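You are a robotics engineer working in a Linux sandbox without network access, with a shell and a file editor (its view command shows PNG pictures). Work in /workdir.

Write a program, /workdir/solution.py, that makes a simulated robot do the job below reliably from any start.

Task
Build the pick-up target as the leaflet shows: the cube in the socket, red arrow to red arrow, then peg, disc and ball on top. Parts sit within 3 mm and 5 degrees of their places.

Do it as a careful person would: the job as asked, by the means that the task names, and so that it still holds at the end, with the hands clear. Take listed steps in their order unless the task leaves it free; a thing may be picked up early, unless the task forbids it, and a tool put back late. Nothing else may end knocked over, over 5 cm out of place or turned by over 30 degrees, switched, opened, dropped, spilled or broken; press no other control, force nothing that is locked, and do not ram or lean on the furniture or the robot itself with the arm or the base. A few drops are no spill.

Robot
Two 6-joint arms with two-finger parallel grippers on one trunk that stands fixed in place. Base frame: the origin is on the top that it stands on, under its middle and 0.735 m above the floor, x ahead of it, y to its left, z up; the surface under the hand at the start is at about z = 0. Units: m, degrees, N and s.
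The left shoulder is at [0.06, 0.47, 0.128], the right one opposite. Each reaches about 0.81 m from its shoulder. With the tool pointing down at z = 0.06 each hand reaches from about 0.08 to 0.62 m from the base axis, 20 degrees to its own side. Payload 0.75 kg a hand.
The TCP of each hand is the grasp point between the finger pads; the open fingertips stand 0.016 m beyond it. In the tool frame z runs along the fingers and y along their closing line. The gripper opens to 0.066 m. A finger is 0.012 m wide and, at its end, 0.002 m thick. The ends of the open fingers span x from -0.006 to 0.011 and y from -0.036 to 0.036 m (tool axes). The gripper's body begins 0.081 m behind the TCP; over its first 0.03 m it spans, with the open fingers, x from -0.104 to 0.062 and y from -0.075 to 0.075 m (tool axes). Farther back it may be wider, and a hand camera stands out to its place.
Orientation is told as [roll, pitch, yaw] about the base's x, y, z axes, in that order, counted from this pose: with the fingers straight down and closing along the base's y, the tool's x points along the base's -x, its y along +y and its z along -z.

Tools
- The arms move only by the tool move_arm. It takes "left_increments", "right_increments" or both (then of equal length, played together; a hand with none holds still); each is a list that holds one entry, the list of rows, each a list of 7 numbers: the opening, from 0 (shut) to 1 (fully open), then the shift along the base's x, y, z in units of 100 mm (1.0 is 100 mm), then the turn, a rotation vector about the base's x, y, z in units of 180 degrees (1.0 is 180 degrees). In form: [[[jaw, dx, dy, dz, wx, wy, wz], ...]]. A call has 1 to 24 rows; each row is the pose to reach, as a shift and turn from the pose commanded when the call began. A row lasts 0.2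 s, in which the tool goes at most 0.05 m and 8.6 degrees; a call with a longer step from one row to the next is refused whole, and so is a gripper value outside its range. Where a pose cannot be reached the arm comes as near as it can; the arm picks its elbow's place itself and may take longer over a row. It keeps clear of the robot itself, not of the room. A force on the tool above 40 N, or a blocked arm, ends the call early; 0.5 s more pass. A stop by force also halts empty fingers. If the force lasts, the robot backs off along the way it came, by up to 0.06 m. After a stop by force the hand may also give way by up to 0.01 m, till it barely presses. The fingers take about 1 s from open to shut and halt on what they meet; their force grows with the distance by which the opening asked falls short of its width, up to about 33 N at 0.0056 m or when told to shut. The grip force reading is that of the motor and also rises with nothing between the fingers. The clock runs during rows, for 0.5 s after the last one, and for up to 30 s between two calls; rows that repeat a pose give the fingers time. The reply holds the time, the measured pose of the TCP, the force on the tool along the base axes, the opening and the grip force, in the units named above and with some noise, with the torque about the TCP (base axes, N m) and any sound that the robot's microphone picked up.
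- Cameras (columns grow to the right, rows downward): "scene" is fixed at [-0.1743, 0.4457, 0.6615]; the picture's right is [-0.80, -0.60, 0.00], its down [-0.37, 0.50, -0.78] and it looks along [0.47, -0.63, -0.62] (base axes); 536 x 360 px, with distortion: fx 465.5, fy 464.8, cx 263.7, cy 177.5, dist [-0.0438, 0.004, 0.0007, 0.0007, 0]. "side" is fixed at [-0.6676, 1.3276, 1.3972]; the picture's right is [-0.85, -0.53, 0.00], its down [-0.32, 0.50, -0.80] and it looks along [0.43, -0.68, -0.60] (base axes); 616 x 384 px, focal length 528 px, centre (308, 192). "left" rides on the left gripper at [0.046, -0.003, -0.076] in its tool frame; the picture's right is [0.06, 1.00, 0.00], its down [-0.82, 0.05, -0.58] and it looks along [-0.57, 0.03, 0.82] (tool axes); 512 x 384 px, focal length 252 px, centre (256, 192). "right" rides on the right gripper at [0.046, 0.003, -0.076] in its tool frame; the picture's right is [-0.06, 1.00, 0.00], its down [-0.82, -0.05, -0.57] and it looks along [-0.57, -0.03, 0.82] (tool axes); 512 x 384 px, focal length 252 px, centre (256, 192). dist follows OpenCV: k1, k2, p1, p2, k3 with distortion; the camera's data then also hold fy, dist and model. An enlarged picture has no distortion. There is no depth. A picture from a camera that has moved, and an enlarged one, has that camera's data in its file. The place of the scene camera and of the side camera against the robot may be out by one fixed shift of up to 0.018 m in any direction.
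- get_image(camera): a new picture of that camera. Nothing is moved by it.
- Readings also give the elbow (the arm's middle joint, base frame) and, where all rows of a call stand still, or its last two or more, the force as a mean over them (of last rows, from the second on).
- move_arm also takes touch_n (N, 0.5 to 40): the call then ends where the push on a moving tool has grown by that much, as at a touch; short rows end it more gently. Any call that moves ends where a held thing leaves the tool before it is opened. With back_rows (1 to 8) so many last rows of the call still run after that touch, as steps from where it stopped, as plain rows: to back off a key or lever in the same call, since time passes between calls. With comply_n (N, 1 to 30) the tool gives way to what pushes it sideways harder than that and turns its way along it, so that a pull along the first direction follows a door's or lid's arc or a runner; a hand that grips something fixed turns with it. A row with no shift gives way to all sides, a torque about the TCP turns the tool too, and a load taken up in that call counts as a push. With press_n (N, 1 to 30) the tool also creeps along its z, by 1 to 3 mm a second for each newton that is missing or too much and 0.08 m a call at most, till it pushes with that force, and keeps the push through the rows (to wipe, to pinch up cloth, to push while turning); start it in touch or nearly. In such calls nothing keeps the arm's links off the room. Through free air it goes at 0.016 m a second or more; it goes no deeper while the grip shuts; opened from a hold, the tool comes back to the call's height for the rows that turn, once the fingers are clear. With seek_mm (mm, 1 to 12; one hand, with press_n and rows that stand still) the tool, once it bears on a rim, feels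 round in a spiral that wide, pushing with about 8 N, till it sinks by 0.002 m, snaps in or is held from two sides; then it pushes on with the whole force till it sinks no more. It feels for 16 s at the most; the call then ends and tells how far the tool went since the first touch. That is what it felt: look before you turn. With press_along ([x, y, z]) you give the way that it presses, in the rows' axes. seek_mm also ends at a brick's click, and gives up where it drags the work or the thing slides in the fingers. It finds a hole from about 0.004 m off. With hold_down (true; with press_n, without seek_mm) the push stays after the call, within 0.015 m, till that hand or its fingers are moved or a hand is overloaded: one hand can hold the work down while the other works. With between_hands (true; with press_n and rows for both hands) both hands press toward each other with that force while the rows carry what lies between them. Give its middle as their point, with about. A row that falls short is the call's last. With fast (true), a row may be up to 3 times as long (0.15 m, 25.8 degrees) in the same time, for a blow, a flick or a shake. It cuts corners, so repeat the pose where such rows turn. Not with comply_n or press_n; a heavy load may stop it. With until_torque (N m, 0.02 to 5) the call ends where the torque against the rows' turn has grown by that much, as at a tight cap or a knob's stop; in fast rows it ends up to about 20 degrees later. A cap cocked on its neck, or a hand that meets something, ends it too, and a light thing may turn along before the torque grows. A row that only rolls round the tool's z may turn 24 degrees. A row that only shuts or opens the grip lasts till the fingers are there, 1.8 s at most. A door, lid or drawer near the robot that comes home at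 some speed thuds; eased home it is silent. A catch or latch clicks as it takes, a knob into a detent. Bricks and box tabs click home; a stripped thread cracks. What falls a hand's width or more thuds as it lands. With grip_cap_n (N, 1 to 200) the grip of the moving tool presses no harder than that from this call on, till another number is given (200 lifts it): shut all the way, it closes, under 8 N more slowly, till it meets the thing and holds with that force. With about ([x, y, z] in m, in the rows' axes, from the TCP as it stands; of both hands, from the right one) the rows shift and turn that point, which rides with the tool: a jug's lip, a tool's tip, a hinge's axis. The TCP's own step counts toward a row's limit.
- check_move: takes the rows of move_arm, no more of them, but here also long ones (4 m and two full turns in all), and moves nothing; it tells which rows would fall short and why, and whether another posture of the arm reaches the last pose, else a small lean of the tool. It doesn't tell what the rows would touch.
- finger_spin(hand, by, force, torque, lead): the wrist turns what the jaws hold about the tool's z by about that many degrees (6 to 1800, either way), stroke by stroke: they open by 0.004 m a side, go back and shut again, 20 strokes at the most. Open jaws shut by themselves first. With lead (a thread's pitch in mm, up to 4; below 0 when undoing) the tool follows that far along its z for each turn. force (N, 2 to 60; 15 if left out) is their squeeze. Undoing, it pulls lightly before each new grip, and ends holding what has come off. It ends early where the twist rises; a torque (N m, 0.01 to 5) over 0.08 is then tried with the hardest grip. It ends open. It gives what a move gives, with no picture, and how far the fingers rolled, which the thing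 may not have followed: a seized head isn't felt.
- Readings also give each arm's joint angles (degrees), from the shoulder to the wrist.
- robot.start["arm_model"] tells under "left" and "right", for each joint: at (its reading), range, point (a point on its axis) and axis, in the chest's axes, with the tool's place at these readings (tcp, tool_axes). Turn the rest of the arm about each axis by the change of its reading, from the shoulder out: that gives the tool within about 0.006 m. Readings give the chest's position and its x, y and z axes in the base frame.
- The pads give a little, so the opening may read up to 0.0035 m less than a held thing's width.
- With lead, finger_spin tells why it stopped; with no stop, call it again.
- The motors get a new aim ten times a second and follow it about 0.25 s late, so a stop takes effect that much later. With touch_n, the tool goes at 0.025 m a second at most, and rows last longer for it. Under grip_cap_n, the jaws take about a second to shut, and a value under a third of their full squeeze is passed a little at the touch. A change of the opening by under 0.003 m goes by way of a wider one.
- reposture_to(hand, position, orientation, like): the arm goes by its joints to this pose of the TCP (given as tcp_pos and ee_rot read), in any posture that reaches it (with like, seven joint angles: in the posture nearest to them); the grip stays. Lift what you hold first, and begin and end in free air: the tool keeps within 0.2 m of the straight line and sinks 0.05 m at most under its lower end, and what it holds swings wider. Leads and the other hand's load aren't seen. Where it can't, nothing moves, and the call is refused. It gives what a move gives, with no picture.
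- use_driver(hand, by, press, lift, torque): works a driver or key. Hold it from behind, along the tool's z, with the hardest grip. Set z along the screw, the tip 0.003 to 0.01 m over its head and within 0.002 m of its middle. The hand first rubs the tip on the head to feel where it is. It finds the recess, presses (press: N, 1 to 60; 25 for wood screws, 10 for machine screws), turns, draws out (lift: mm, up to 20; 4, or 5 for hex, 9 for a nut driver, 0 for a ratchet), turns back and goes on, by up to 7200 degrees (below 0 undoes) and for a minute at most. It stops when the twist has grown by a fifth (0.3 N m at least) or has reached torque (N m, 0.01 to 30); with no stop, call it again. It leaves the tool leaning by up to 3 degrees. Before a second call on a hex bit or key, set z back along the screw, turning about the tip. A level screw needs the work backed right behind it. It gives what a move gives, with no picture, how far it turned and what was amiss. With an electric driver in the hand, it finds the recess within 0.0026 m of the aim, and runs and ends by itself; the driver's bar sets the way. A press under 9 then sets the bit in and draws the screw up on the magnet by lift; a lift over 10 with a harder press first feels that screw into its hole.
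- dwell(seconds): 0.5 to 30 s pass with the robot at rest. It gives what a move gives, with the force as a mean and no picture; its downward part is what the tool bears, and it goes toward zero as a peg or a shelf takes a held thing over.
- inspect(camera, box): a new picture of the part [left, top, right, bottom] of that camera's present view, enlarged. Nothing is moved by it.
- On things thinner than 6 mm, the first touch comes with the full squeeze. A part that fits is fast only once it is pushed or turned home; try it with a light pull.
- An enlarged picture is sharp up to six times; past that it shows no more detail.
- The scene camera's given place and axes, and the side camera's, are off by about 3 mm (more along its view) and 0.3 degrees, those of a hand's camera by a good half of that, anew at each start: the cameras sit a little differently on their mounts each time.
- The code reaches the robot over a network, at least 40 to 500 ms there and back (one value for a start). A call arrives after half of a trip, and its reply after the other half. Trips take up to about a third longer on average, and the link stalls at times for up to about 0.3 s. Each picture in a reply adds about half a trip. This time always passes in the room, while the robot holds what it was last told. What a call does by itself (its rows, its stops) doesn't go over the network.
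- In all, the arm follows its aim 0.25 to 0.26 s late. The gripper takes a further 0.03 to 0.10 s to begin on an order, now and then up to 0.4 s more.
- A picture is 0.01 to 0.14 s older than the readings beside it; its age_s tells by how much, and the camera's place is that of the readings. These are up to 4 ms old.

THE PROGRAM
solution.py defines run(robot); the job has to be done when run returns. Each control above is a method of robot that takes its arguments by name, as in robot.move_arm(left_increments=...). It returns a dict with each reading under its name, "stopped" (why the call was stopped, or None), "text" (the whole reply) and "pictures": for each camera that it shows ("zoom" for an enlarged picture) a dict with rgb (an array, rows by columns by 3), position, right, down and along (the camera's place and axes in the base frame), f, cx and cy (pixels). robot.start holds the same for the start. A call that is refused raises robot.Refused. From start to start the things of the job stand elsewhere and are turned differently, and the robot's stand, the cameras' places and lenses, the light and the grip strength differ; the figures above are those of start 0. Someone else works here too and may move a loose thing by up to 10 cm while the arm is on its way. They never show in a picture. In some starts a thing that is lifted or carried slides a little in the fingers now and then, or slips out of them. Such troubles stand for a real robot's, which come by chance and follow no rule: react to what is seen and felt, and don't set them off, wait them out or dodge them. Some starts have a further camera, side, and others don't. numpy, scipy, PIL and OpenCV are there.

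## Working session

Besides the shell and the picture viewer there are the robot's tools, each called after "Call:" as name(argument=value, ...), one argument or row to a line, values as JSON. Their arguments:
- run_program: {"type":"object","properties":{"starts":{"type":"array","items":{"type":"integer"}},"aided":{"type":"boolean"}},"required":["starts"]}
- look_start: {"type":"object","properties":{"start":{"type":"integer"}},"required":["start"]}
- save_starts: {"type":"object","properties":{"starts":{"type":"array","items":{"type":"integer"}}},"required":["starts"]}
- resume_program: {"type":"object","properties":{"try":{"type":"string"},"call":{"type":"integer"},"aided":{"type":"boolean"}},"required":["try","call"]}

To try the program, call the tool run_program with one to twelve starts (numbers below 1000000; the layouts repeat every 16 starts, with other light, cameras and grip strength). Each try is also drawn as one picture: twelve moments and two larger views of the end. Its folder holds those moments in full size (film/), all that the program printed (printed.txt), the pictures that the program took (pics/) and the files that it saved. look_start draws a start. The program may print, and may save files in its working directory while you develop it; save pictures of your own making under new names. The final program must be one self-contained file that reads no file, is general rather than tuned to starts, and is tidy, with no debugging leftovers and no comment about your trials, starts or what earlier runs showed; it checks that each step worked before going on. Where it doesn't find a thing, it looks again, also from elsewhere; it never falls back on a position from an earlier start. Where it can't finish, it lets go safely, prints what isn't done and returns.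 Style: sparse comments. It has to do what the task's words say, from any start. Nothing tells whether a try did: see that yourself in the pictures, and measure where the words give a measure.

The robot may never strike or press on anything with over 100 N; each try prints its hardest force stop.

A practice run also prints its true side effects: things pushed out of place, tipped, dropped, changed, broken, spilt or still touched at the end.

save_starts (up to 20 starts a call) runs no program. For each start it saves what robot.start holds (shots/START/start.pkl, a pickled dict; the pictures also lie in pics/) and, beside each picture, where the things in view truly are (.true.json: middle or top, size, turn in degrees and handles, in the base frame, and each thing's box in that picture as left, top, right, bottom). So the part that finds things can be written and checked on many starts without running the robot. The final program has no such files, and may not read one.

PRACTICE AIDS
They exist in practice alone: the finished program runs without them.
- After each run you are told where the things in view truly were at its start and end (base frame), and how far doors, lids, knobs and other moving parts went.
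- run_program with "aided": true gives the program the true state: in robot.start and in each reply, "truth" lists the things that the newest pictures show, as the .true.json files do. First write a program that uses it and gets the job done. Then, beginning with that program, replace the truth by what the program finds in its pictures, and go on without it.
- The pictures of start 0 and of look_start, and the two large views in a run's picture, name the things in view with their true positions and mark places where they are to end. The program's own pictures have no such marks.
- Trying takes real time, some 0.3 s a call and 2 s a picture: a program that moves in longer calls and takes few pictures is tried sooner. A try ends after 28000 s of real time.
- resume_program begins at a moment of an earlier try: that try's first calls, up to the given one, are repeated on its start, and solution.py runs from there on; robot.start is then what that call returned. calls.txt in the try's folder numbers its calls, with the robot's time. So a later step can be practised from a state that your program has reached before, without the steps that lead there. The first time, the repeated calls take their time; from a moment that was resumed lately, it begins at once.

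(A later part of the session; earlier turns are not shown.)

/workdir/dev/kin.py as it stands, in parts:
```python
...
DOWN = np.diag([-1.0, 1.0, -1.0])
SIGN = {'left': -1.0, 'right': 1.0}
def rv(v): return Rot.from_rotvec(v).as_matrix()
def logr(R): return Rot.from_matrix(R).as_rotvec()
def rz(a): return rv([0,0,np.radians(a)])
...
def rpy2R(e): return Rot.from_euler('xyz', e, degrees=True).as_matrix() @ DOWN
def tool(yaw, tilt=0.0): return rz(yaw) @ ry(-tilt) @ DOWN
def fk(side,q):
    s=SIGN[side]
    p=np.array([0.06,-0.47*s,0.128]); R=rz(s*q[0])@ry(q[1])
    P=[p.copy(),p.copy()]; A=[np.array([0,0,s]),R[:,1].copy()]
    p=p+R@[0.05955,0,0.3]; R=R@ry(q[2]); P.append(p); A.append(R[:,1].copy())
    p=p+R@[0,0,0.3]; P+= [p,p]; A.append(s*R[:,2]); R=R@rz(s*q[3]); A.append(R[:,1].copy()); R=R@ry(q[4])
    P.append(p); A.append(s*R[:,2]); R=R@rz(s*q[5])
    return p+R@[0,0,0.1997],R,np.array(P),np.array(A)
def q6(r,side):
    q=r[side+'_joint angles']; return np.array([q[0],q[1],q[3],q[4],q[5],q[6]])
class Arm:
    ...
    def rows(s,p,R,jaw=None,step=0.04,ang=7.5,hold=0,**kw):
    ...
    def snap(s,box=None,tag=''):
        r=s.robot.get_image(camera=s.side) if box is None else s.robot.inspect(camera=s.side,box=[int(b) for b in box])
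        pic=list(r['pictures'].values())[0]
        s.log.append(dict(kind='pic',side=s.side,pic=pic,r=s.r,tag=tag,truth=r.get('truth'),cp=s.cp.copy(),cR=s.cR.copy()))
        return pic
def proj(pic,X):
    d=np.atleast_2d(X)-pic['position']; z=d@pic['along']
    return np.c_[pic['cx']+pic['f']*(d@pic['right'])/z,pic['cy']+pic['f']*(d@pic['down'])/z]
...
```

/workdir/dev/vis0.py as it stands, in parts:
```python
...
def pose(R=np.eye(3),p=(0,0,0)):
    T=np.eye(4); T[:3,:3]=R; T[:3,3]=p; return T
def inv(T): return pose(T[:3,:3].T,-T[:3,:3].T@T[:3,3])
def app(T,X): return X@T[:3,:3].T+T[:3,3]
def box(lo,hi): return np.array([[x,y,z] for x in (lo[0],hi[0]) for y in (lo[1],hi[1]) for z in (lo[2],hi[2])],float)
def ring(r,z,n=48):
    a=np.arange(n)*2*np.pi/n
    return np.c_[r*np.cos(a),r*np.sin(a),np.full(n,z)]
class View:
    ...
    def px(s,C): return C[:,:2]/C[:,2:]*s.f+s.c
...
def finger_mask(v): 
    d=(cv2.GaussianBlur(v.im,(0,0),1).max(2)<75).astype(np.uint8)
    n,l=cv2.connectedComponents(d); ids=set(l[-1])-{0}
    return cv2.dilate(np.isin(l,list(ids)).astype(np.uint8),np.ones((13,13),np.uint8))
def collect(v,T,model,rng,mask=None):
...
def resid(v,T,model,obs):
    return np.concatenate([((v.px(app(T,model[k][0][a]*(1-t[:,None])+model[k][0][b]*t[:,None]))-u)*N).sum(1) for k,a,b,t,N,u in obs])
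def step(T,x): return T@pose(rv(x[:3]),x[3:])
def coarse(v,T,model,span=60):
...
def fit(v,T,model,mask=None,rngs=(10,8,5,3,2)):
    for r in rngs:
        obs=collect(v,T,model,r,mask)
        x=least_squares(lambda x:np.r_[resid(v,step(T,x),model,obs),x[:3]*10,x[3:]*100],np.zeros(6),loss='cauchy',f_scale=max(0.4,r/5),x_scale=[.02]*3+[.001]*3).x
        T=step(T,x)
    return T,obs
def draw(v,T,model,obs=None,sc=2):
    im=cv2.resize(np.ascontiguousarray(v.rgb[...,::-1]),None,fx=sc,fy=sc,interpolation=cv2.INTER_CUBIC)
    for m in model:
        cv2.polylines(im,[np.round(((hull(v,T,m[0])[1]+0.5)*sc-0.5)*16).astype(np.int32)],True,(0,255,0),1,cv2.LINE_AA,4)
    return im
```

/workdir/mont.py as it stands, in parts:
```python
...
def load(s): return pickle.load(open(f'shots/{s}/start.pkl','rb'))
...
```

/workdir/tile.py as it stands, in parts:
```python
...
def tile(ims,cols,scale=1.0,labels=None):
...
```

View /workdir/v/t.png

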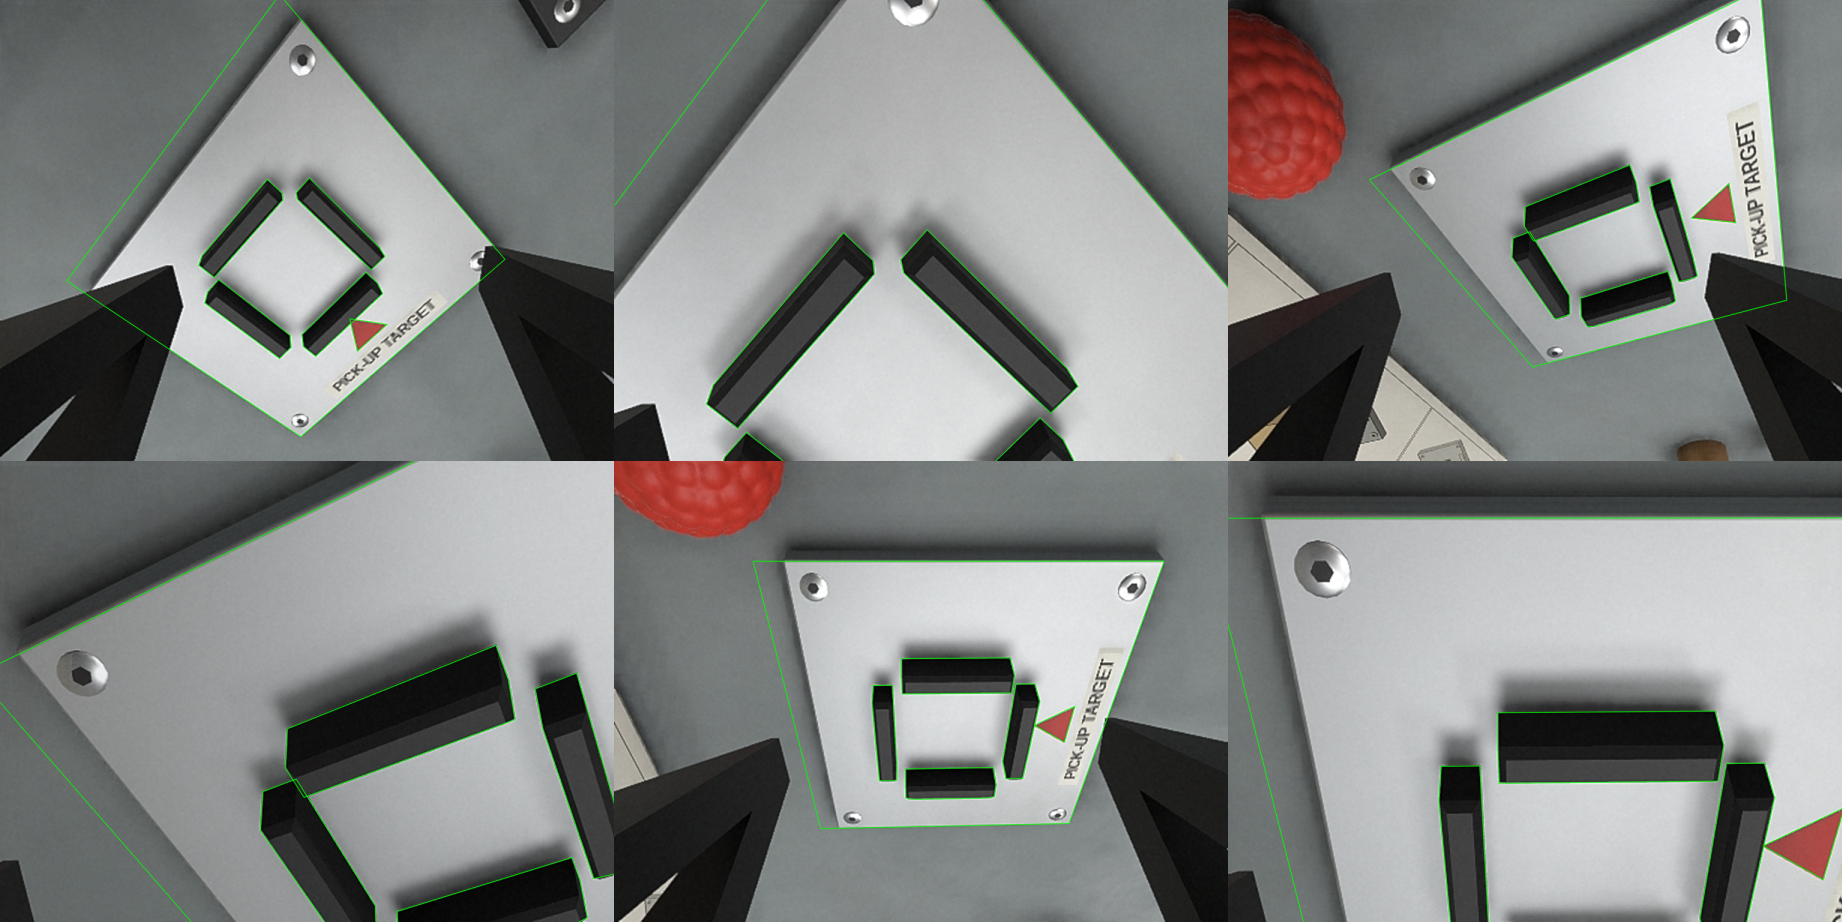

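```bash
cd /workdir; cat > dev/c1.py <<'E'
import sys; sys.path+=['/workdir','/workdir/dev']
from vis0 import *; from tile import tile
def plate(g):
    hy,x0,x1,gi,go,hl,h,h1,h2,c1,c2,c3,a0,a1,aw=g*1e-3
    sec=[(gi,0,hl),(go,0,hl),(gi,h1,hl),(go,h2,hl),(gi+c1,h,hl-c3),(go-c2,h,hl-c3)]
    W=np.array([[x,s*l,z] for x,z,l in sec for s in(-1,1)])
    M=[(W@rz(90*k).T,'dark',[j for j in range(4) if j!=k]) for k in range(4)]
    M.append((np.array([[-a0,0,0],[-a1,aw,0],[-a1,-aw,0]]),'red',[0,1,2,3]))
    M.append((box((-x0,-hy,0),(x1,hy,0))[::2],'bright',[0,1,2,3]))
    return M
def calib(Vs,Ts,grp,mod,g,fixed,Ms,its=(8,5,3,2,2)):
    free=[i for i in range(len(g)) if i not in fixed]; n=len(free)
    for rg in its:
        O=[collect(v,Ts[k],mod(g),rg,m) for v,k,m in zip(Vs,grp,Ms)]
        def gg(x): h=g.copy(); h[free]+=x[:n]; return h
        def f(x):
            M=mod(gg(x))
            return np.concatenate([resid(v,step(Ts[k],x[n+6*k:n+6+6*k]*1e-3),M,o) for v,k,o in zip(Vs,grp,O)]+[x[:n]*0.3,x[n:]*0.001])
        r=least_squares(f,np.zeros(n+6*len(Ts)),loss='cauchy',f_scale=0.5,max_nfev=20); x=r.x
        g=gg(x); Ts=[step(T,x[n+6*k:n+6+6*k]*1e-3) for k,T in enumerate(Ts)]
    print(np.round(g,2),np.median(abs(r.fun)))
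    return g,Ts
if __name__=='__main__':
    g=np.array([70,70,60,25.8,33.8,21.7,14,12,12,1,1,0.3,37.5,53.5,10.])
    L=pickle.load(open('/workdir/runs/005_start8/log.pkl','rb'))
    Vs=[View(l['pic']) for l in L if l['kind']=='pic' and l['tag'] in('plate','sock')]
    Ts=[];Ms=[finger_mask(v) for v in Vs]
    for i,v in enumerate(Vs[::2]):
        T=inv(v.T)@pose(p=(0.255,-0.05,0.008)); T=coarse(v,T,plate(g),90)
        T,_=fit(v,T,plate(g),Ms[2*i]); Ts.append(T)
    grp=[i//2 for i in range(12)]
    g,Ts=calib(Vs,Ts,grp,plate,g,[0],Ms)
    for v,T in zip(Vs[::2],Ts):
        W=v.T@T; print(np.round(W[:3,3]*1000,1),np.round(np.degrees(logr(W[:3,:3])),2))
    ims=[]
    for i in (7,9,11):
        im=cv2.resize(np.ascontiguousarray(Vs[i].rgb[...,::-1]),None,fx=2,fy=2,interpolation=cv2.INTER_CUBIC)
        im=((im/255.)**0.45*255).astype(np.uint8)
        for m in plate(g):
            for u in Vs[i].px(app(Ts[i//2],m[0])): cv2.circle(im,tuple(np.round((u+.5)*2-.5).astype(int)),1,(0,255,0),-1)
        ims.append(im[200:,200:] )
    cv2.imwrite('/workdir/v/t.png',tile(ims[1:],2,1))
    def cube(g):
        s,rh,a0,a1,aw=g*1e-3
        return [(box((-s,-s,-s),(s,s,s)),'wood',[]),(ring(rh,s),'dark',[]),(np.array([[-a0,0,s],[-a1,aw,s],[-a1,-aw,s]]),'red',[]),(box((-s,-s,s),(s,s,s))[::2],'bright',[])]
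    Vs=[View(l['pic']) for l in L if l['kind']=='pic' and l['tag']=='cube']; g=np.array([25,8.3,23,12,7.]); Ts=[]
    for v in Vs:
        T=inv(v.T)@pose(rz(94+90),(0.162,0.189,0.025)); T=coarse(v,T,cube(g),90); Ts.append(fit(v,T,cube(g))[0])
    g,Ts=calib(Vs,Ts,[0,1,2],cube,g,[0],[None]*3); ims=[draw(v,T,cube(g)) for v,T in zip(Vs,Ts)]
    for v,T in zip(Vs,Ts):
        W=v.T@T@pose(rz(-184)); print(np.round(W[:3,3]*1000,1),np.round(np.degrees(logr(W[:3,:3])),2))
    def disc(g):
        r,h,ri,c=g*1e-3
        return [(np.r_[ring(r,-h),ring(r,h-c),ring(r-c,h)],'wood',[]),(ring(ri,h),'cup',[])]
    Vs=[View(l['pic']) for l in L if l['kind']=='pic' and l['tag']=='disc']; g=np.array([19.5,13,13,0.5]); Ts=[]
    for v in Vs:
        T=inv(v.T)@pose(p=(0.247,0.195,0.013)); T=coarse(v,T,disc(g),90); Ts.append(fit(v,T,disc(g))[0])
    g,Ts=calib(Vs,Ts,[0,1,2],disc,g,[0],[None]*3); ims+=[draw(v,T,disc(g)) for v,T in zip(Vs,Ts)]
    for v,T in zip(Vs,Ts):
        W=v.T@T; print(np.round(W[:3,3]*1000,1),np.round(np.degrees(np.cross([0,0,1],W[:3,2])),2))
    cv2.imwrite('/workdir/v/t2.png',tile(ims,3,0.55))
E
time python3 dev/c1.py
```

```text
[70.   70.01 59.79 25.76 33.8  21.67 13.61 11.73 11.74  1.04  0.93  1.01
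 37.5  53.55 10.2 ] 0.12138343815112276
[235.8 -24.7   9.9] [ 4.45  0.35 -2.92]
[241.3 -24.6   8.4] [ 4.13 -0.45 -3.27]
[233.3 -26.5   3.4] [ 4.57 -0.02 -2.03]
[234.3 -27.5   9.1] [ 4.35  0.37 -2.93]
[240.3 -27.9  19.4] [ 4.67  0.94 -3.45]
[243.8 -27.9  17.7] [ 4.36  0.05 -4.05]
[25.    8.5  23.83 11.38  9.01] 0.10766731199972543
[153.5 184.7  25.1] [-1.87  2.18 -3.87]
[155.2 185.4  25.3] [-0.71  0.3  -3.69]
[152.9 187.1  24.2] [-0.13  1.45 -3.82]
[19.5  12.81 12.99  0.52] 0.1113798684120472
[240.  191.1  13. ] [-0.98  4.75  0.  ]
[243.6 191.8  15.2] [-0.79 -0.16  0.  ]
[240.2 193.   13.4] [-0.6  1.3  0. ]
real	0m4.718s
user	0m7.535s
sys	0m0.189s
```

View /workdir/v/t.png

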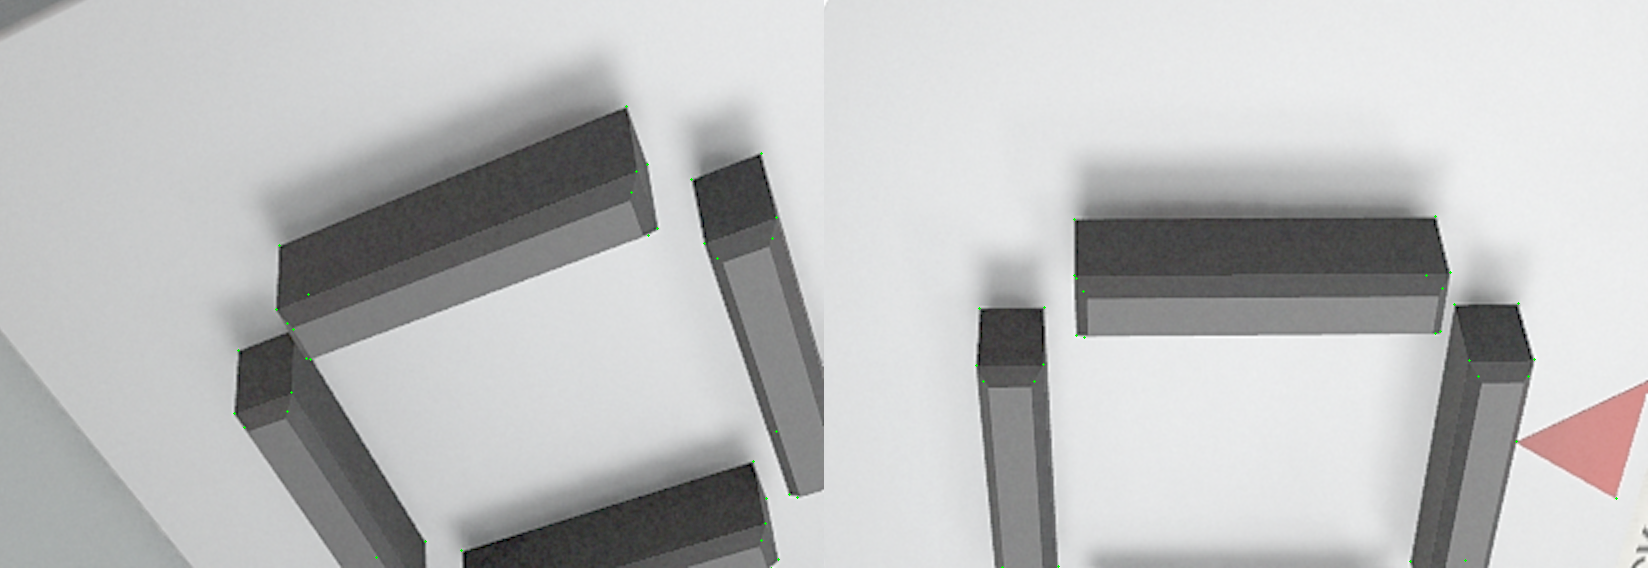

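View /workdir/v/t2.png

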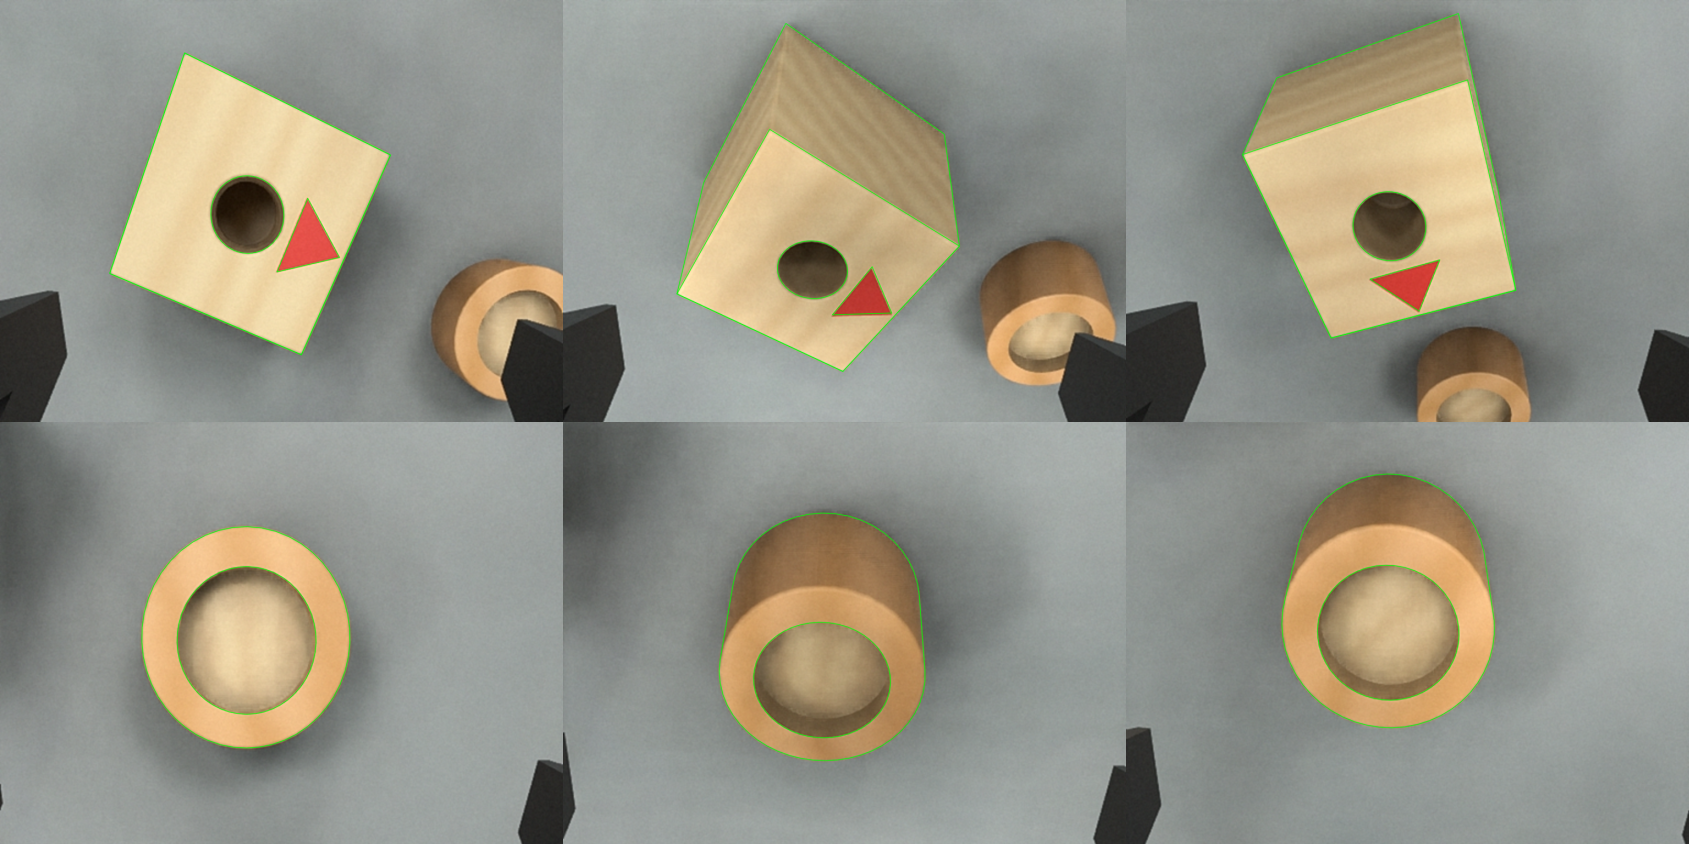

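```bash
cd /workdir; cat > dev/c2.py <<'E'
import sys; sys.path+=['/workdir','/workdir/dev']
from c1 import *
g=np.array([70,70,60,25.75,33.75,21.7,14.3,11.7,11.7,1.4,1.4,1.4,37.5,53.55,10.2])
M=plate(g)
D=[]
for run in sys.argv[1:]:
  L=pickle.load(open(f'/workdir/runs/{run}/log.pkl','rb'))
  for l in L:
    if l['kind']=='pic' and l['tag'] in('big','small','plate'):
        v=View(l['pic']); T=inv(v.T)@pose(p=(0.255,-0.05,0.008)); T=coarse(v,T,M,60 if v.f<300 else 90)
        T,obs=fit(v,T,M,finger_mask(v)); r=resid(v,T,M,obs)
        s=l['side']; Tt=pose(rpy2R(l['r'][s+'_ee_rot']),l['r'][s+'_tcp_pos'])
        W=v.T@T
        D.append(dict(side=s,q=q6(l['r'],s),Tt=Tt,Tc=v.T,T=T,tag=l['tag'],f=l['r'][s+'_wrist_force'],cp=l['cp'],cR=l['cR']))
        if l['tag']!='small' or len(D)%3==0: print(s[0],l['tag'],np.round(W[:3,3]*1000,1),np.round(np.degrees(logr(W[:3,:3])),2),len(r),np.round(np.median(abs(r)),2),q6(l['r'],s))
pickle.dump(D,open('/workdir/dev/D8.pkl','wb'))
E
time python3 dev/c2.py 004_start8 005_start8
```

```text
l big [240.2 -53.6   9.4] [-0.68  0.69 -4.25] 165 0.13 [69.5 21.9 67.5  1.2 70.9 -0.7]
l big [241.1 -52.8  10.2] [-0.78  0.41 -3.75] 275 0.11 [69.5 23.3 78.   1.3 58.6 -1.1]
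l big [244.1 -52.9  10.5] [-0.52 -0.58 -3.07] 224 0.21 [ 69.5  11.4 100.7   1.9  34.3  -2.1]
l big [237.9 -54.3  10.4] [-0.59  0.93 -3.76] 251 0.23 [69.5 14.1 85.   1.3 61.4 -1. ]
l big [242.7 -52.1   9.6] [-0.72  0.51 -3.93] 204 0.12 [69.5 29.4 67.   1.2 64.1 -0.9]
l big [240.2 -52.1   9.8] [-0.57  0.53 -3.68] 236 0.16 [69.6 23.7 74.4  0.2 63.  39.6]
l big [240.5 -53.8  10. ] [-0.83  0.55 -3.87] 268 0.09 [ 69.5  23.5  73.9   1.3  64.4 -41.1]
l big [241.2 -53.7  10.1] [-0.79  0.43 -3.67] 299 0.1 [ 69.5  23.9  78.9   1.4  57.7 -41.3]
l big [240.3 -53.3   9.6] [-0.77  0.72 -4.17] 185 0.11 [69.4 23.6 67.4  0.9 70.9 -0.7]
l small [240.2 -53.    9.7] [-0.75  0.7  -4.22] 176 0.11 [69.1 23.5 66.8  0.9 71.1 -1.1]
l small [240.2 -52.9   9.4] [-0.7   0.72 -4.22] 173 0.11 [68.9 23.4 66.4  1.  71.3 -1.3]
l small [240.  -53.3   9.3] [-0.71  0.71 -4.22] 176 0.11 [69.6 23.4 66.8  0.8 71.2 -0.5]
l small [240.  -53.1   9.5] [-0.72  0.7  -4.19] 180 0.11 [69.7 23.2 67.3  0.7 71.1 -0.5]
l small [239.9 -53.3   9.4] [-0.78  0.75 -4.17] 189 0.1 [69.5 22.3 68.6  0.7 70.6 -0.7]
l small [239.8 -53.3   9.5] [-0.72  0.71 -4.18] 181 0.1 [69.4 21.8 68.8  0.8 70.4 -0.8]
l small [240.3 -53.2   9.3] [-0.7   0.65 -4.25] 165 0.1 [69.4 22.4 67.   0.8 71.  -0.6]
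l small [240.5 -53.2   9.4] [-0.67  0.66 -4.22] 168 0.11 [69.6 22.9 66.6  0.8 71.3 -0.5]
l small [240.1 -53.3   9.4] [-0.74  0.75 -4.24] 171 0.11 [69.6 22.8 66.4  0.8 72.  -0.5]
l small [240.4 -53.3   9.3] [-0.67  0.67 -4.24] 161 0.1 [69.6 22.8 65.7  0.8 72.1 -0.5]
l small [240.3 -53.4   9.6] [-0.69  0.68 -4.22] 171 0.1 [69.6 22.8 67.   0.8 70.9 -0.5]
l small [240.1 -53.2   9.3] [-0.69  0.7  -4.18] 176 0.11 [69.6 22.8 67.5  0.8 70.8 -0.5]
r big [235.9 -19.9  11. ] [ 4.72  0.98 -2.42] 219 0.08 [64.1 12.  79.8  0.7 88.4 -0.4]
r big [237.  -24.7  11.3] [ 4.65  0.82 -2.91] 256 0.11 [64.1 13.8 89.6  0.7 76.3 -0.7]
r big [238.8 -25.5  16.9] [ 4.74  1.01 -3.16] 248 0.12 [ 64.    0.  108.9   1.1  56.9  -1.2]
r big [238.  -22.5  13.9] [ 4.62  0.88 -2.74] 201 0.12 [63.9  4.7 95.   0.8 80.3 -0.6]
r big [235.5 -24.2   9.5] [ 4.6   0.62 -2.84] 278 0.1 [64.  19.  80.9  0.8 80.2 -0.4]
r big [237.9 -23.3  10.7] [ 4.48  0.73 -2.77] 235 0.09 [64.4 13.8 85.8  0.1 80.8 40. ]
r big [235.4 -24.7  11.2] [ 4.61  0.49 -2.87] 240 0.12 [ 64.   13.6  85.9   1.1  81.8 -40.7]
r big [235.4 -27.   11.1] [ 4.53  0.43 -3.12] 263 0.11 [ 64.   14.7  90.4   1.1  75.4 -40.8]
r big [235.9 -20.7  10.7] [ 4.68  0.92 -2.49] 224 0.09 [64.  13.5 79.5  0.9 88.7 -0.9]
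r small [236.  -20.3  11. ] [ 4.76  0.86 -2.45] 225 0.09 [63.4 13.4 78.7  0.9 88.9 -1.3]
r small [235.9 -19.8  10.6] [ 4.71  0.82 -2.45] 226 0.09 [63.4 13.4 78.4  0.9 89.  -1.4]
r small [235.7 -20.2  10.7] [ 4.71  0.93 -2.48] 225 0.09 [64.2 13.3 79.   0.9 88.9 -0.6]
r small [236.  -20.3  10.6] [ 4.7   0.96 -2.45] 225 0.1 [64.2 13.1 79.1  0.8 88.8 -0.5]
r small [235.3 -19.9  10.6] [ 4.72  0.95 -2.41] 226 0.09 [64.3 13.2 77.9  0.8 89.1 -0.4]
r small [235.3 -20.1  10.5] [ 4.69  1.01 -2.42] 228 0.08 [64.4 13.6 77.6  0.8 89.3 -0.3]
r small [235.7 -20.3  10.8] [ 4.65  0.91 -2.45] 223 0.08 [64.1 13.1 79.1  0.8 88.9 -0.6]
r small [236.  -19.9  10.7] [ 4.72  0.98 -2.44] 223 0.09 [64.  12.7 79.4  0.8 88.7 -0.7]
r small [235.8 -19.8  10.8] [ 4.7   0.98 -2.4 ] 215 0.08 [64.  12.6 78.4  0.8 89.7 -0.7]
r small [235.6 -19.6  10.9] [ 4.69  0.96 -2.4 ] 216 0.09 [64.  12.6 77.9  0.8 89.8 -0.7]
r small [235.7 -19.9  10.7] [ 4.72  0.96 -2.45] 223 0.08 [64.  12.7 79.   0.8 88.7 -0.7]
r small [235.6 -20.   10.9] [ 4.71  1.   -2.43] 223 0.08 [64.  12.6 79.3  0.8 88.7 -0.7]
r plate [235.8 -24.6   9.7] [ 4.57  0.59 -2.9 ] 408 0.13 [64.2 18.2 83.1  0.6 78.9  0.3]
r plate [241.2 -24.6   8.4] [ 4.08 -0.08 -3.32] 422 0.08 [56.7 27.1 70.6 11.1 90.2 56. ]
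r plate [233.2 -26.5   3.1] [ 4.52  0.35 -2.07] 452 0.1 [ 67.6  35.2  57.   -4.3 101.7 -22.6]
r plate [234.3 -27.5   9.2] [ 4.45  0.28 -2.92] 307 0.09 [ 63.6  21.2  79.9   0.8  81.3 -71.4]
r plate [240.2 -28.1  19.4] [ 4.78  1.09 -3.42] 446 0.13 [ 64.   -3.7 119.2   1.4  40.3  -0.9]
r plate [243.8 -27.9  17.5] [ 4.29  0.15 -4.07] 446 0.16 [ 55.6   2.1 109.6  15.2  53.2 -42. ]
real	0m8.049s
user	0m8.059s
sys	0m0.231s
```

```bash
cd /workdir; cat > dev/c3.py <<'E'
import sys; sys.path+=['/workdir','/workdir/dev']
from vis0 import *
np.set_printoptions(precision=2,suppress=True,linewidth=150)
D=pickle.load(open('/workdir/dev/D8.pkl','rb'))
D=[d for i,d in enumerate(D) if d['tag']!='small' or i%6==0]
for d in D:
    p,R,P,A=fk(d['side'],d['q']); d['P']=P; d['A']=A
    # gravity torques from point masses
    cs=[(1,(P[1]+P[2])/2,0.8),(2,(P[2]+P[3])/2,0.8),(5,P[3]+0.45*(p-P[3]),0.9)]
    d['tau']=np.array([sum(m*9.81*np.cross(c-P[j],[0,0,-1])@A[j] for k,c,m in cs if k>=j) for j in range(6)])
def pred(d,x,fl):
    dq=np.radians(x[:6]+fl*d['tau']); C=np.eye(4)
    for j in range(6):
        R=rv(d['A'][j]*dq[j]); C=C@pose(R,d['P'][j]-R@d['P'][j])
    return C@d['Tt']@pose(rv(np.radians(x[6:9])),np.zeros(3))@pose(p=x[9:12]*1e-3)@inv(d['Tt'])@d['Tc']
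for useflex in (0,1):
    def f(x,show=False):
        W=pose(rz(x[2]),(0.255+x[0]*1e-3,-0.05+x[1]*1e-3,0.008)); r=[]
        for d in D:
            k=3+12*(d['side']=='right'); E=inv(W)@pred(d,x[k:k+12],np.array([0,x[27],x[28],0,x[29],0])*useflex)@d['T']
            e=np.r_[E[:3,3]*1e3,np.degrees(logr(E[:3,:3]))]
            if show: print(d['side'][0],e)
            r.append(e/[.3,.3,.3,.15,.15,.1])
        pr=np.r_[20,20,5,[2]*6,[.3]*3,[2]*3,[2]*6,[.3]*3,[2]*3,1,1,2]
        return np.r_[np.concatenate(r),x/pr]
    s=least_squares(f,np.zeros(30),loss='soft_l1'); x=s.x
    print(s.cost,x[:3],'\n',x[3:15],'\n',x[15:27],'\n',x[27:]); print(np.sqrt(np.diag(np.linalg.inv(s.jac.T@s.jac))))
f(x,True)
E
python3 dev/c3.py
```

```text
67.51444979356629 [-15.8   -2.23  -0.62] 
 [ 0.89  0.31 -0.05 -1.96  0.18  4.55 -0.33  0.01 -0.04  0.04 -2.08 -1.53] 
 [ 0.03  0.43 -0.28 -2.58  3.78 -1.72  0.12 -0.06 -0.03  2.13 -1.6  -2.88] 
 [0. 0. 0.]
[1.45 0.77 0.22 0.15 0.3  0.34 0.16 0.23 0.43 0.16 0.14 0.3  0.45 0.47 1.41 0.2  0.14 0.16 0.06 0.11 0.36 0.07 0.09 0.3  0.29 0.24 0.45 1.   1.
 2.  ]
62.68434421612719 [-13.13  -1.91  -0.78] 
 [ 0.64  0.72  0.61 -1.95  0.16  4.15 -0.21  0.02 -0.04  0.02 -1.76 -1.48] 
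 [-0.26  0.9   0.13 -2.59  3.9  -1.85  0.13 -0.02 -0.03  2.05 -1.6  -2.57] 
 [-0.04 -0.21  0.28]
[1.7  0.75 0.22 0.17 0.36 0.68 0.14 0.21 0.46 0.15 0.13 0.3  0.42 0.45 1.37 0.21 0.3  0.74 0.06 0.13 0.36 0.07 0.09 0.3  0.29 0.25 0.72 0.02 0.17
 0.26]
l [ 0.21 -0.06 -0.24  0.02  0.15 -0.07]
l [-0.61 -0.07  0.49 -0.09 -0.06  0.01]
l [-0.57 -0.4  -0.03 -0.07 -0.07 -0.06]
l [-0.55 -0.29  0.39  0.14  0.43  0.09]
l [-0.2   0.26  0.17 -0.04 -0.04  0.01]
l [-0.34 -0.09  0.58  0.17  0.05  0.2 ]
l [-0.09  0.11  0.05 -0.23 -0.1   0.05]
l [-0.5  -0.09  0.03 -0.22 -0.09  0.05]
l [ 0.31 -0.06  0.02 -0.05  0.07 -0.02]
l [ 0.29  0.08 -0.19  0.06  0.1  -0.06]
l [ 0.2   0.03  0.03 -0.02  0.08 -0.  ]
l [ 0.21  0.01 -0.29 -0.09  0.07  0.  ]
l [ 0.27  0.17 -0.14 -0.02  0.1  -0.05]
l [ 0.27  0.14 -0.25  0.04  0.15 -0.04]
l [ 0.25  0.19 -0.16  0.    0.14 -0.05]
r [ 0.35  0.   -0.18  0.07  0.27  0.02]
r [-0.04  0.27  0.12  0.01  0.16  0.05]
r [-0.01  0.29  0.2  -0.13  0.05 -0.01]
r [ 0.05  0.55  0.04 -0.06  0.23  0.06]
r [-0.27 -0.32  0.18 -0.01 -0.06 -0.02]
r [-0.21  0.14 -0.1  -0.24  0.08 -0.02]
r [ 0.24  0.04  0.33  0.1  -0.14 -0.04]
r [-0.44  0.04  0.11  0.01 -0.18 -0.05]
r [ 0.09  0.05 -0.    0.06  0.26  0.01]
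r [ 0.33 -0.04  0.09  0.09  0.2   0.03]
r [ 0.19 -0.07 -0.04  0.16  0.31  0.01]
r [ 0.35  0.05 -0.16  0.09  0.31  0.02]
r [ 0.33 -0.06 -0.2   0.07  0.26 -0.01]
r [ 0.21 -0.1  -0.06  0.07  0.26  0.01]
r [ 0.12  0.11  0.02  0.13  0.3  -0.01]
r [-0.17 -0.13  0.1  -0.05 -0.09 -0.03]
r [-0.32 -0.16 -0.1  -0.11 -0.04  0.06]
r [-0.25 -0.16 -0.11  0.09 -0.21  0.02]
r [ 0.01 -0.18  0.32  0.02 -0.24 -0.04]
r [-0.24  0.1  -0.08 -0.22 -0.02 -0.08]
r [-0.61 -0.23 -0.38  0.02 -0.07  0.04]
```

```bash
cd /workdir; cat >> dev/kin.py <<'E'
def ik(side,p,R):
    s=SIGN[side]; w=p-0.1997*R[:,2]-[0.06,-0.47*s,0.128]
    az=np.arctan2(w[1],w[0]); r=np.hypot(w[0],w[1]); d=np.hypot(r,w[2]); L1=np.hypot(0.05955,0.3); L2=0.3
    c=(d*d-L1*L1-L2*L2)/(2*L1*L2)
    if abs(c)>1: return None
    e=np.arccos(c); a=np.arctan2(r,w[2])-np.arctan2(L2*np.sin(e),L1+L2*np.cos(e)); b=np.arctan2(0.05955,0.3)
    M=(rv([0,0,az])@rv([0,a+e,0])).T@R
    return np.degrees([s*az,a-b,e+b,s*np.arctan2(M[1,2],M[0,2]),np.arccos(np.clip(M[2,2],-1,1)),s*np.arctan2(M[2,1],-M[2,0])])
E
cat > dev/e3.py <<'E'
def run(robot):
    log=[]
    A={s:Arm(robot,s,log) for s in SIGN}
    for s,a in A.items():
        a.cR=DOWN.copy(); a.cp=a.cp+[0,0,0.006]
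        a.rows(np.array([0.25,-0.47*SIGN[s],0.25]),tool(0))
    a=A['right']; s='right'
    a.rows(np.array([0.2,0.0,0.16]),tool(60))
    qc=ik(s,a.cp,a.cR); out=[]
    for j,st in enumerate([0.1,0.2,0.2,0.3,0.3,0.3]):
        for dd in [20]+[-1]*9+[1]*9+[-10,-10,3,3,3,-3,-3,-3]:
            qc[j]+=dd*st; p,R=fk(s,qc)[:2]; a.rows(p,R)
            out.append((j,dd,qc.copy(),ik(s,a.p,a.R),q6(a.r,s)))
    pickle.dump(out,open('fr.pkl','wb'))
    for yaw in (0,45,90,135,180):
        a.rows(np.array([0.18,-0.1,0.2]),tool(yaw),hold=2)
        r=robot.get_image(camera='scene'); u=proj(r['pictures']['scene'],a.p+[0,0,0.09])[0]
        r=robot.inspect(camera='scene',box=[int(u[0]-120),int(u[1]-80),int(u[0]+120),int(u[1]+80)]); log.append(dict(kind='scene',pic=r['pictures']['zoom'],r=a.r))
    for jaw in (1,0.75,0.5,0.25,0):
        a.rows(a.cp,a.cR,jaw=jaw,hold=5); a.snap(tag='jaw')
    pickle.dump(log,open('log.pkl','wb'))
E
cat dev/kin.py dev/e3.py > solution.py
```

```text
(no output)
```

Call:
run_program(
  starts=[8,4],
  aided=true,
)

```text
start 8: the program ran to its end; ended at 175 s after 190 calls; force stops 0; side effects: none; picture: runs/006_start8/film.png
truly, at the start (base frame, m): drilled cube middle [0.162, 0.189, 0.025], turned 94.0 degrees; round peg middle [0.255, -0.212, 0.048], turned 90.0 degrees; cup disc middle [0.247, 0.195, 0.013], turned -7.0 degrees; hard ball middle [0.318, -0.159, 0.025], turned 150.0 degrees; leaflet middle [0.48, -0.077, 0.133], turned -93.0 degrees; tennis ball middle [0.565, -0.45, 0.033], turned -90.0 degrees; camera middle [0.535, 0.45, 0.044], turned -65.0 degrees; clipboard middle [0.365, -0.57, 0.009], turned -93.0 degrees
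truly, at the end (base frame, m): drilled cube middle [0.162, 0.189, 0.025], turned 94.0 degrees; round peg middle [0.255, -0.212, 0.048], turned 90.0 degrees; cup disc middle [0.247, 0.195, 0.013], turned -7.0 degrees; hard ball middle [0.318, -0.159, 0.025], turned 150.0 degrees; leaflet middle [0.48, -0.077, 0.133], turned -93.0 degrees; camera middle [0.535, 0.45, 0.044], turned -65.0 degrees

start 4: the program ran to its end; ended at 196 s after 190 calls; force stops 0; side effects: none; picture: runs/006_start4/film.png
truly, at the start (base frame, m): drilled cube middle [0.135, -0.026, 0.025], turned -139.0 degrees; round peg middle [0.255, -0.212, 0.048], turned 90.0 degrees; cup disc middle [0.273, -0.139, 0.013], turned -78.0 degrees; hard ball middle [0.327, -0.009, 0.025], turned -14.0 degrees; leaflet middle [0.5, -0.064, 0.133], turned -94.0 degrees
truly, at the end (base frame, m): drilled cube middle [0.135, -0.026, 0.025], turned -139.0 degrees; round peg middle [0.255, -0.212, 0.048], turned 90.0 degrees; cup disc middle [0.273, -0.139, 0.013], turned -78.0 degrees; hard ball middle [0.327, -0.009, 0.025], turned -14.0 degrees; leaflet middle [0.5, -0.064, 0.133], turned -94.0 degrees; camera middle [0.535, 0.45, 0.044], turned -65.0 degrees
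```

```bash
cd /workdir; python3 - <<'E'
import pickle,numpy as np,glob
np.set_printoptions(precision=2,suppress=True,linewidth=220)
for f in sorted(glob.glob('runs/*/fr.pkl')):
    O=pickle.load(open(f,'rb')); print(f)
    for j in range(6):
        print(j,np.array([o[2][j]-o[3][j] for o in O if o[0]==j]))
E
```

```text
runs/006_start4/fr.pkl
0 [-0.13 -0.23 -0.24 -0.26 -0.27 -0.31 -0.28 -0.29 -0.27 -0.29 -0.15 -0.04  0.06  0.13  0.18  0.26  0.23  0.25  0.22 -0.11 -0.03  0.22  0.28  0.27 -0.03 -0.12 -0.18]
1 [ 0.12 -0.2  -0.38 -0.58 -0.79 -1.   -1.21 -1.45 -1.54 -1.72 -1.48 -1.26 -1.01 -0.81 -0.59 -0.38 -0.18 -0.02  0.09 -1.56 -1.73 -1.05 -0.4   0.1  -0.52 -1.12 -1.47]
2 [-0.91 -1.14 -1.31 -1.53 -1.75 -1.45 -1.69 -1.72 -1.6  -1.74 -1.47 -1.25 -1.16 -1.01 -1.07 -1.07 -0.93 -0.88 -1.18 -1.88 -1.66 -1.05 -0.94 -0.98 -1.61 -1.85 -1.72]
3 [ 0.49 -0.1  -0.18 -0.24 -0.18 -0.41  0.02 -0.18 -0.39 -0.2   0.03  0.33  0.09  0.25  0.3   0.31 -0.21  0.11  0.19 -0.43 -0.32  0.26  0.14  0.22 -0.17 -0.25 -0.32]
4 [ 0.74  0.45  0.12  0.57  0.25  0.73  0.43  0.69  0.24  0.94  1.14  0.56  0.8   0.85  1.07  1.03  1.08  0.51  0.81  0.11  0.26  0.8   1.09  0.7   0.56  0.37 -0.02]
5 [ 0.26 -0.05 -0.03 -0.32 -0.13 -0.2  -0.14 -0.24 -0.32 -0.36  0.03  0.33  0.27  0.15  0.44  0.36  0.44  0.45  0.55 -0.13 -0.04  0.48  0.49  0.47 -0.26 -0.35 -0.15]
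runs/006_start8/fr.pkl
0 [-0.08 -0.19 -0.07 -0.16 -0.18 -0.17 -0.17 -0.19 -0.19 -0.2  -0.08  0.01  0.06  0.12  0.17  0.12  0.1   0.17  0.09 -0.09  0.02  0.18  0.16  0.1  -0.19 -0.02 -0.08]
1 [-0.22 -0.55 -0.72 -0.97 -1.15 -1.32 -1.52 -1.76 -1.95 -2.02 -1.83 -1.62 -1.39 -1.19 -0.96 -0.79 -0.56 -0.39 -0.19 -1.9  -2.04 -1.42 -0.75 -0.23 -0.79 -1.45 -1.93]
2 [ 0.35 -0.02 -0.29 -0.36 -0.55 -0.64 -0.16 -0.39 -0.5  -0.57 -0.41 -0.18  0.12 -0.19 -0.21 -0.26 -0.41 -0.29 -0.52 -0.71 -0.98 -0.3   0.15 -0.25 -0.72 -0.78 -0.88]
3 [ 0.23 -0.17 -0.03 -0.33 -0.15 -0.42 -0.19 -0.37 -0.28 -0.38 -0.06  0.24 -0.07  0.23 -0.08  0.22 -0.08  0.22  0.01 -0.27 -0.29  0.12 -0.05  0.24 -0.44 -0.32 -0.42]
4 [-0.08 -0.27 -0.02 -0.31 -0.39 -0.15 -0.47 -0.15 -0.29 -0.42  0.02  0.07  0.41  0.62  0.4   0.14  0.19  0.17  0.45 -0.27 -0.08  0.59  0.    0.61 -0.05 -0.42 -0.28]
5 [ 0.77  0.47  0.17  0.19  0.09 -0.21  0.02  0.22  0.3   0.31  0.6   0.48  0.78  0.71  0.41  0.69  0.66  0.67  0.68 -0.12  0.2   0.81  0.59  0.71  0.08 -0.02  0.18]
```

```bash
cd /workdir; cat > dev/c4.py <<'E'
import sys; sys.path+=['/workdir','/workdir/dev']
from vis0 import *; from tile import tile
L=pickle.load(open('/workdir/runs/006_start8/log.pkl','rb'))
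ims=[]
for l in [l for l in L if l['kind']=='scene'][1:]:
    v=View(l['pic']); Tt=pose(rpy2R(l['r']['right_ee_rot']),l['r']['right_tcp_pos'])
    d=dict(side='right',q=q6(l['r'],'right')); p,R,P,A=fk('right',d['q']+[0.03,0.43,-0.28,-2.58,3.78,-1.72]); T=inv(v.T)@pose(R,p)
    M=[(box((-.104,-.022,-.135),(-.02,.022,-.081)),),(box((-.035,-.075,-.125),(.035,.075,-.075)),),(box((.03,-.02,-.1),(.062,.02,-.06)),),(box((-.03,-.035,-.23),(.03,.035,-.12)),)]
    for s in(-1,1): M.append((np.r_[box((-.006,s*.033,.016),(.006,s*.036,.016)),box((-.018,s*.033,-.07),(.018,s*.065,-.07))],))
    v.rgb=((v.rgb/255.)**0.55*255).astype(np.uint8)
    ims.append(draw(v,T,M)[:,150:-150])
cv2.imwrite('/workdir/v/t.png',tile(ims,2,0.8))
J=[l for l in L if l.get('tag')=='jaw']; print([l['r']['right_gripper_width'] for l in J])
cv2.imwrite('/workdir/v/t2.png',tile([((l['pic']['rgb'][...,::-1]/255.)**0.6*255).astype(np.uint8) for l in J],3,1))
E
python3 dev/c4.py
```

```text
[0.0659, 0.05, 0.033, 0.017, 0.0]
```

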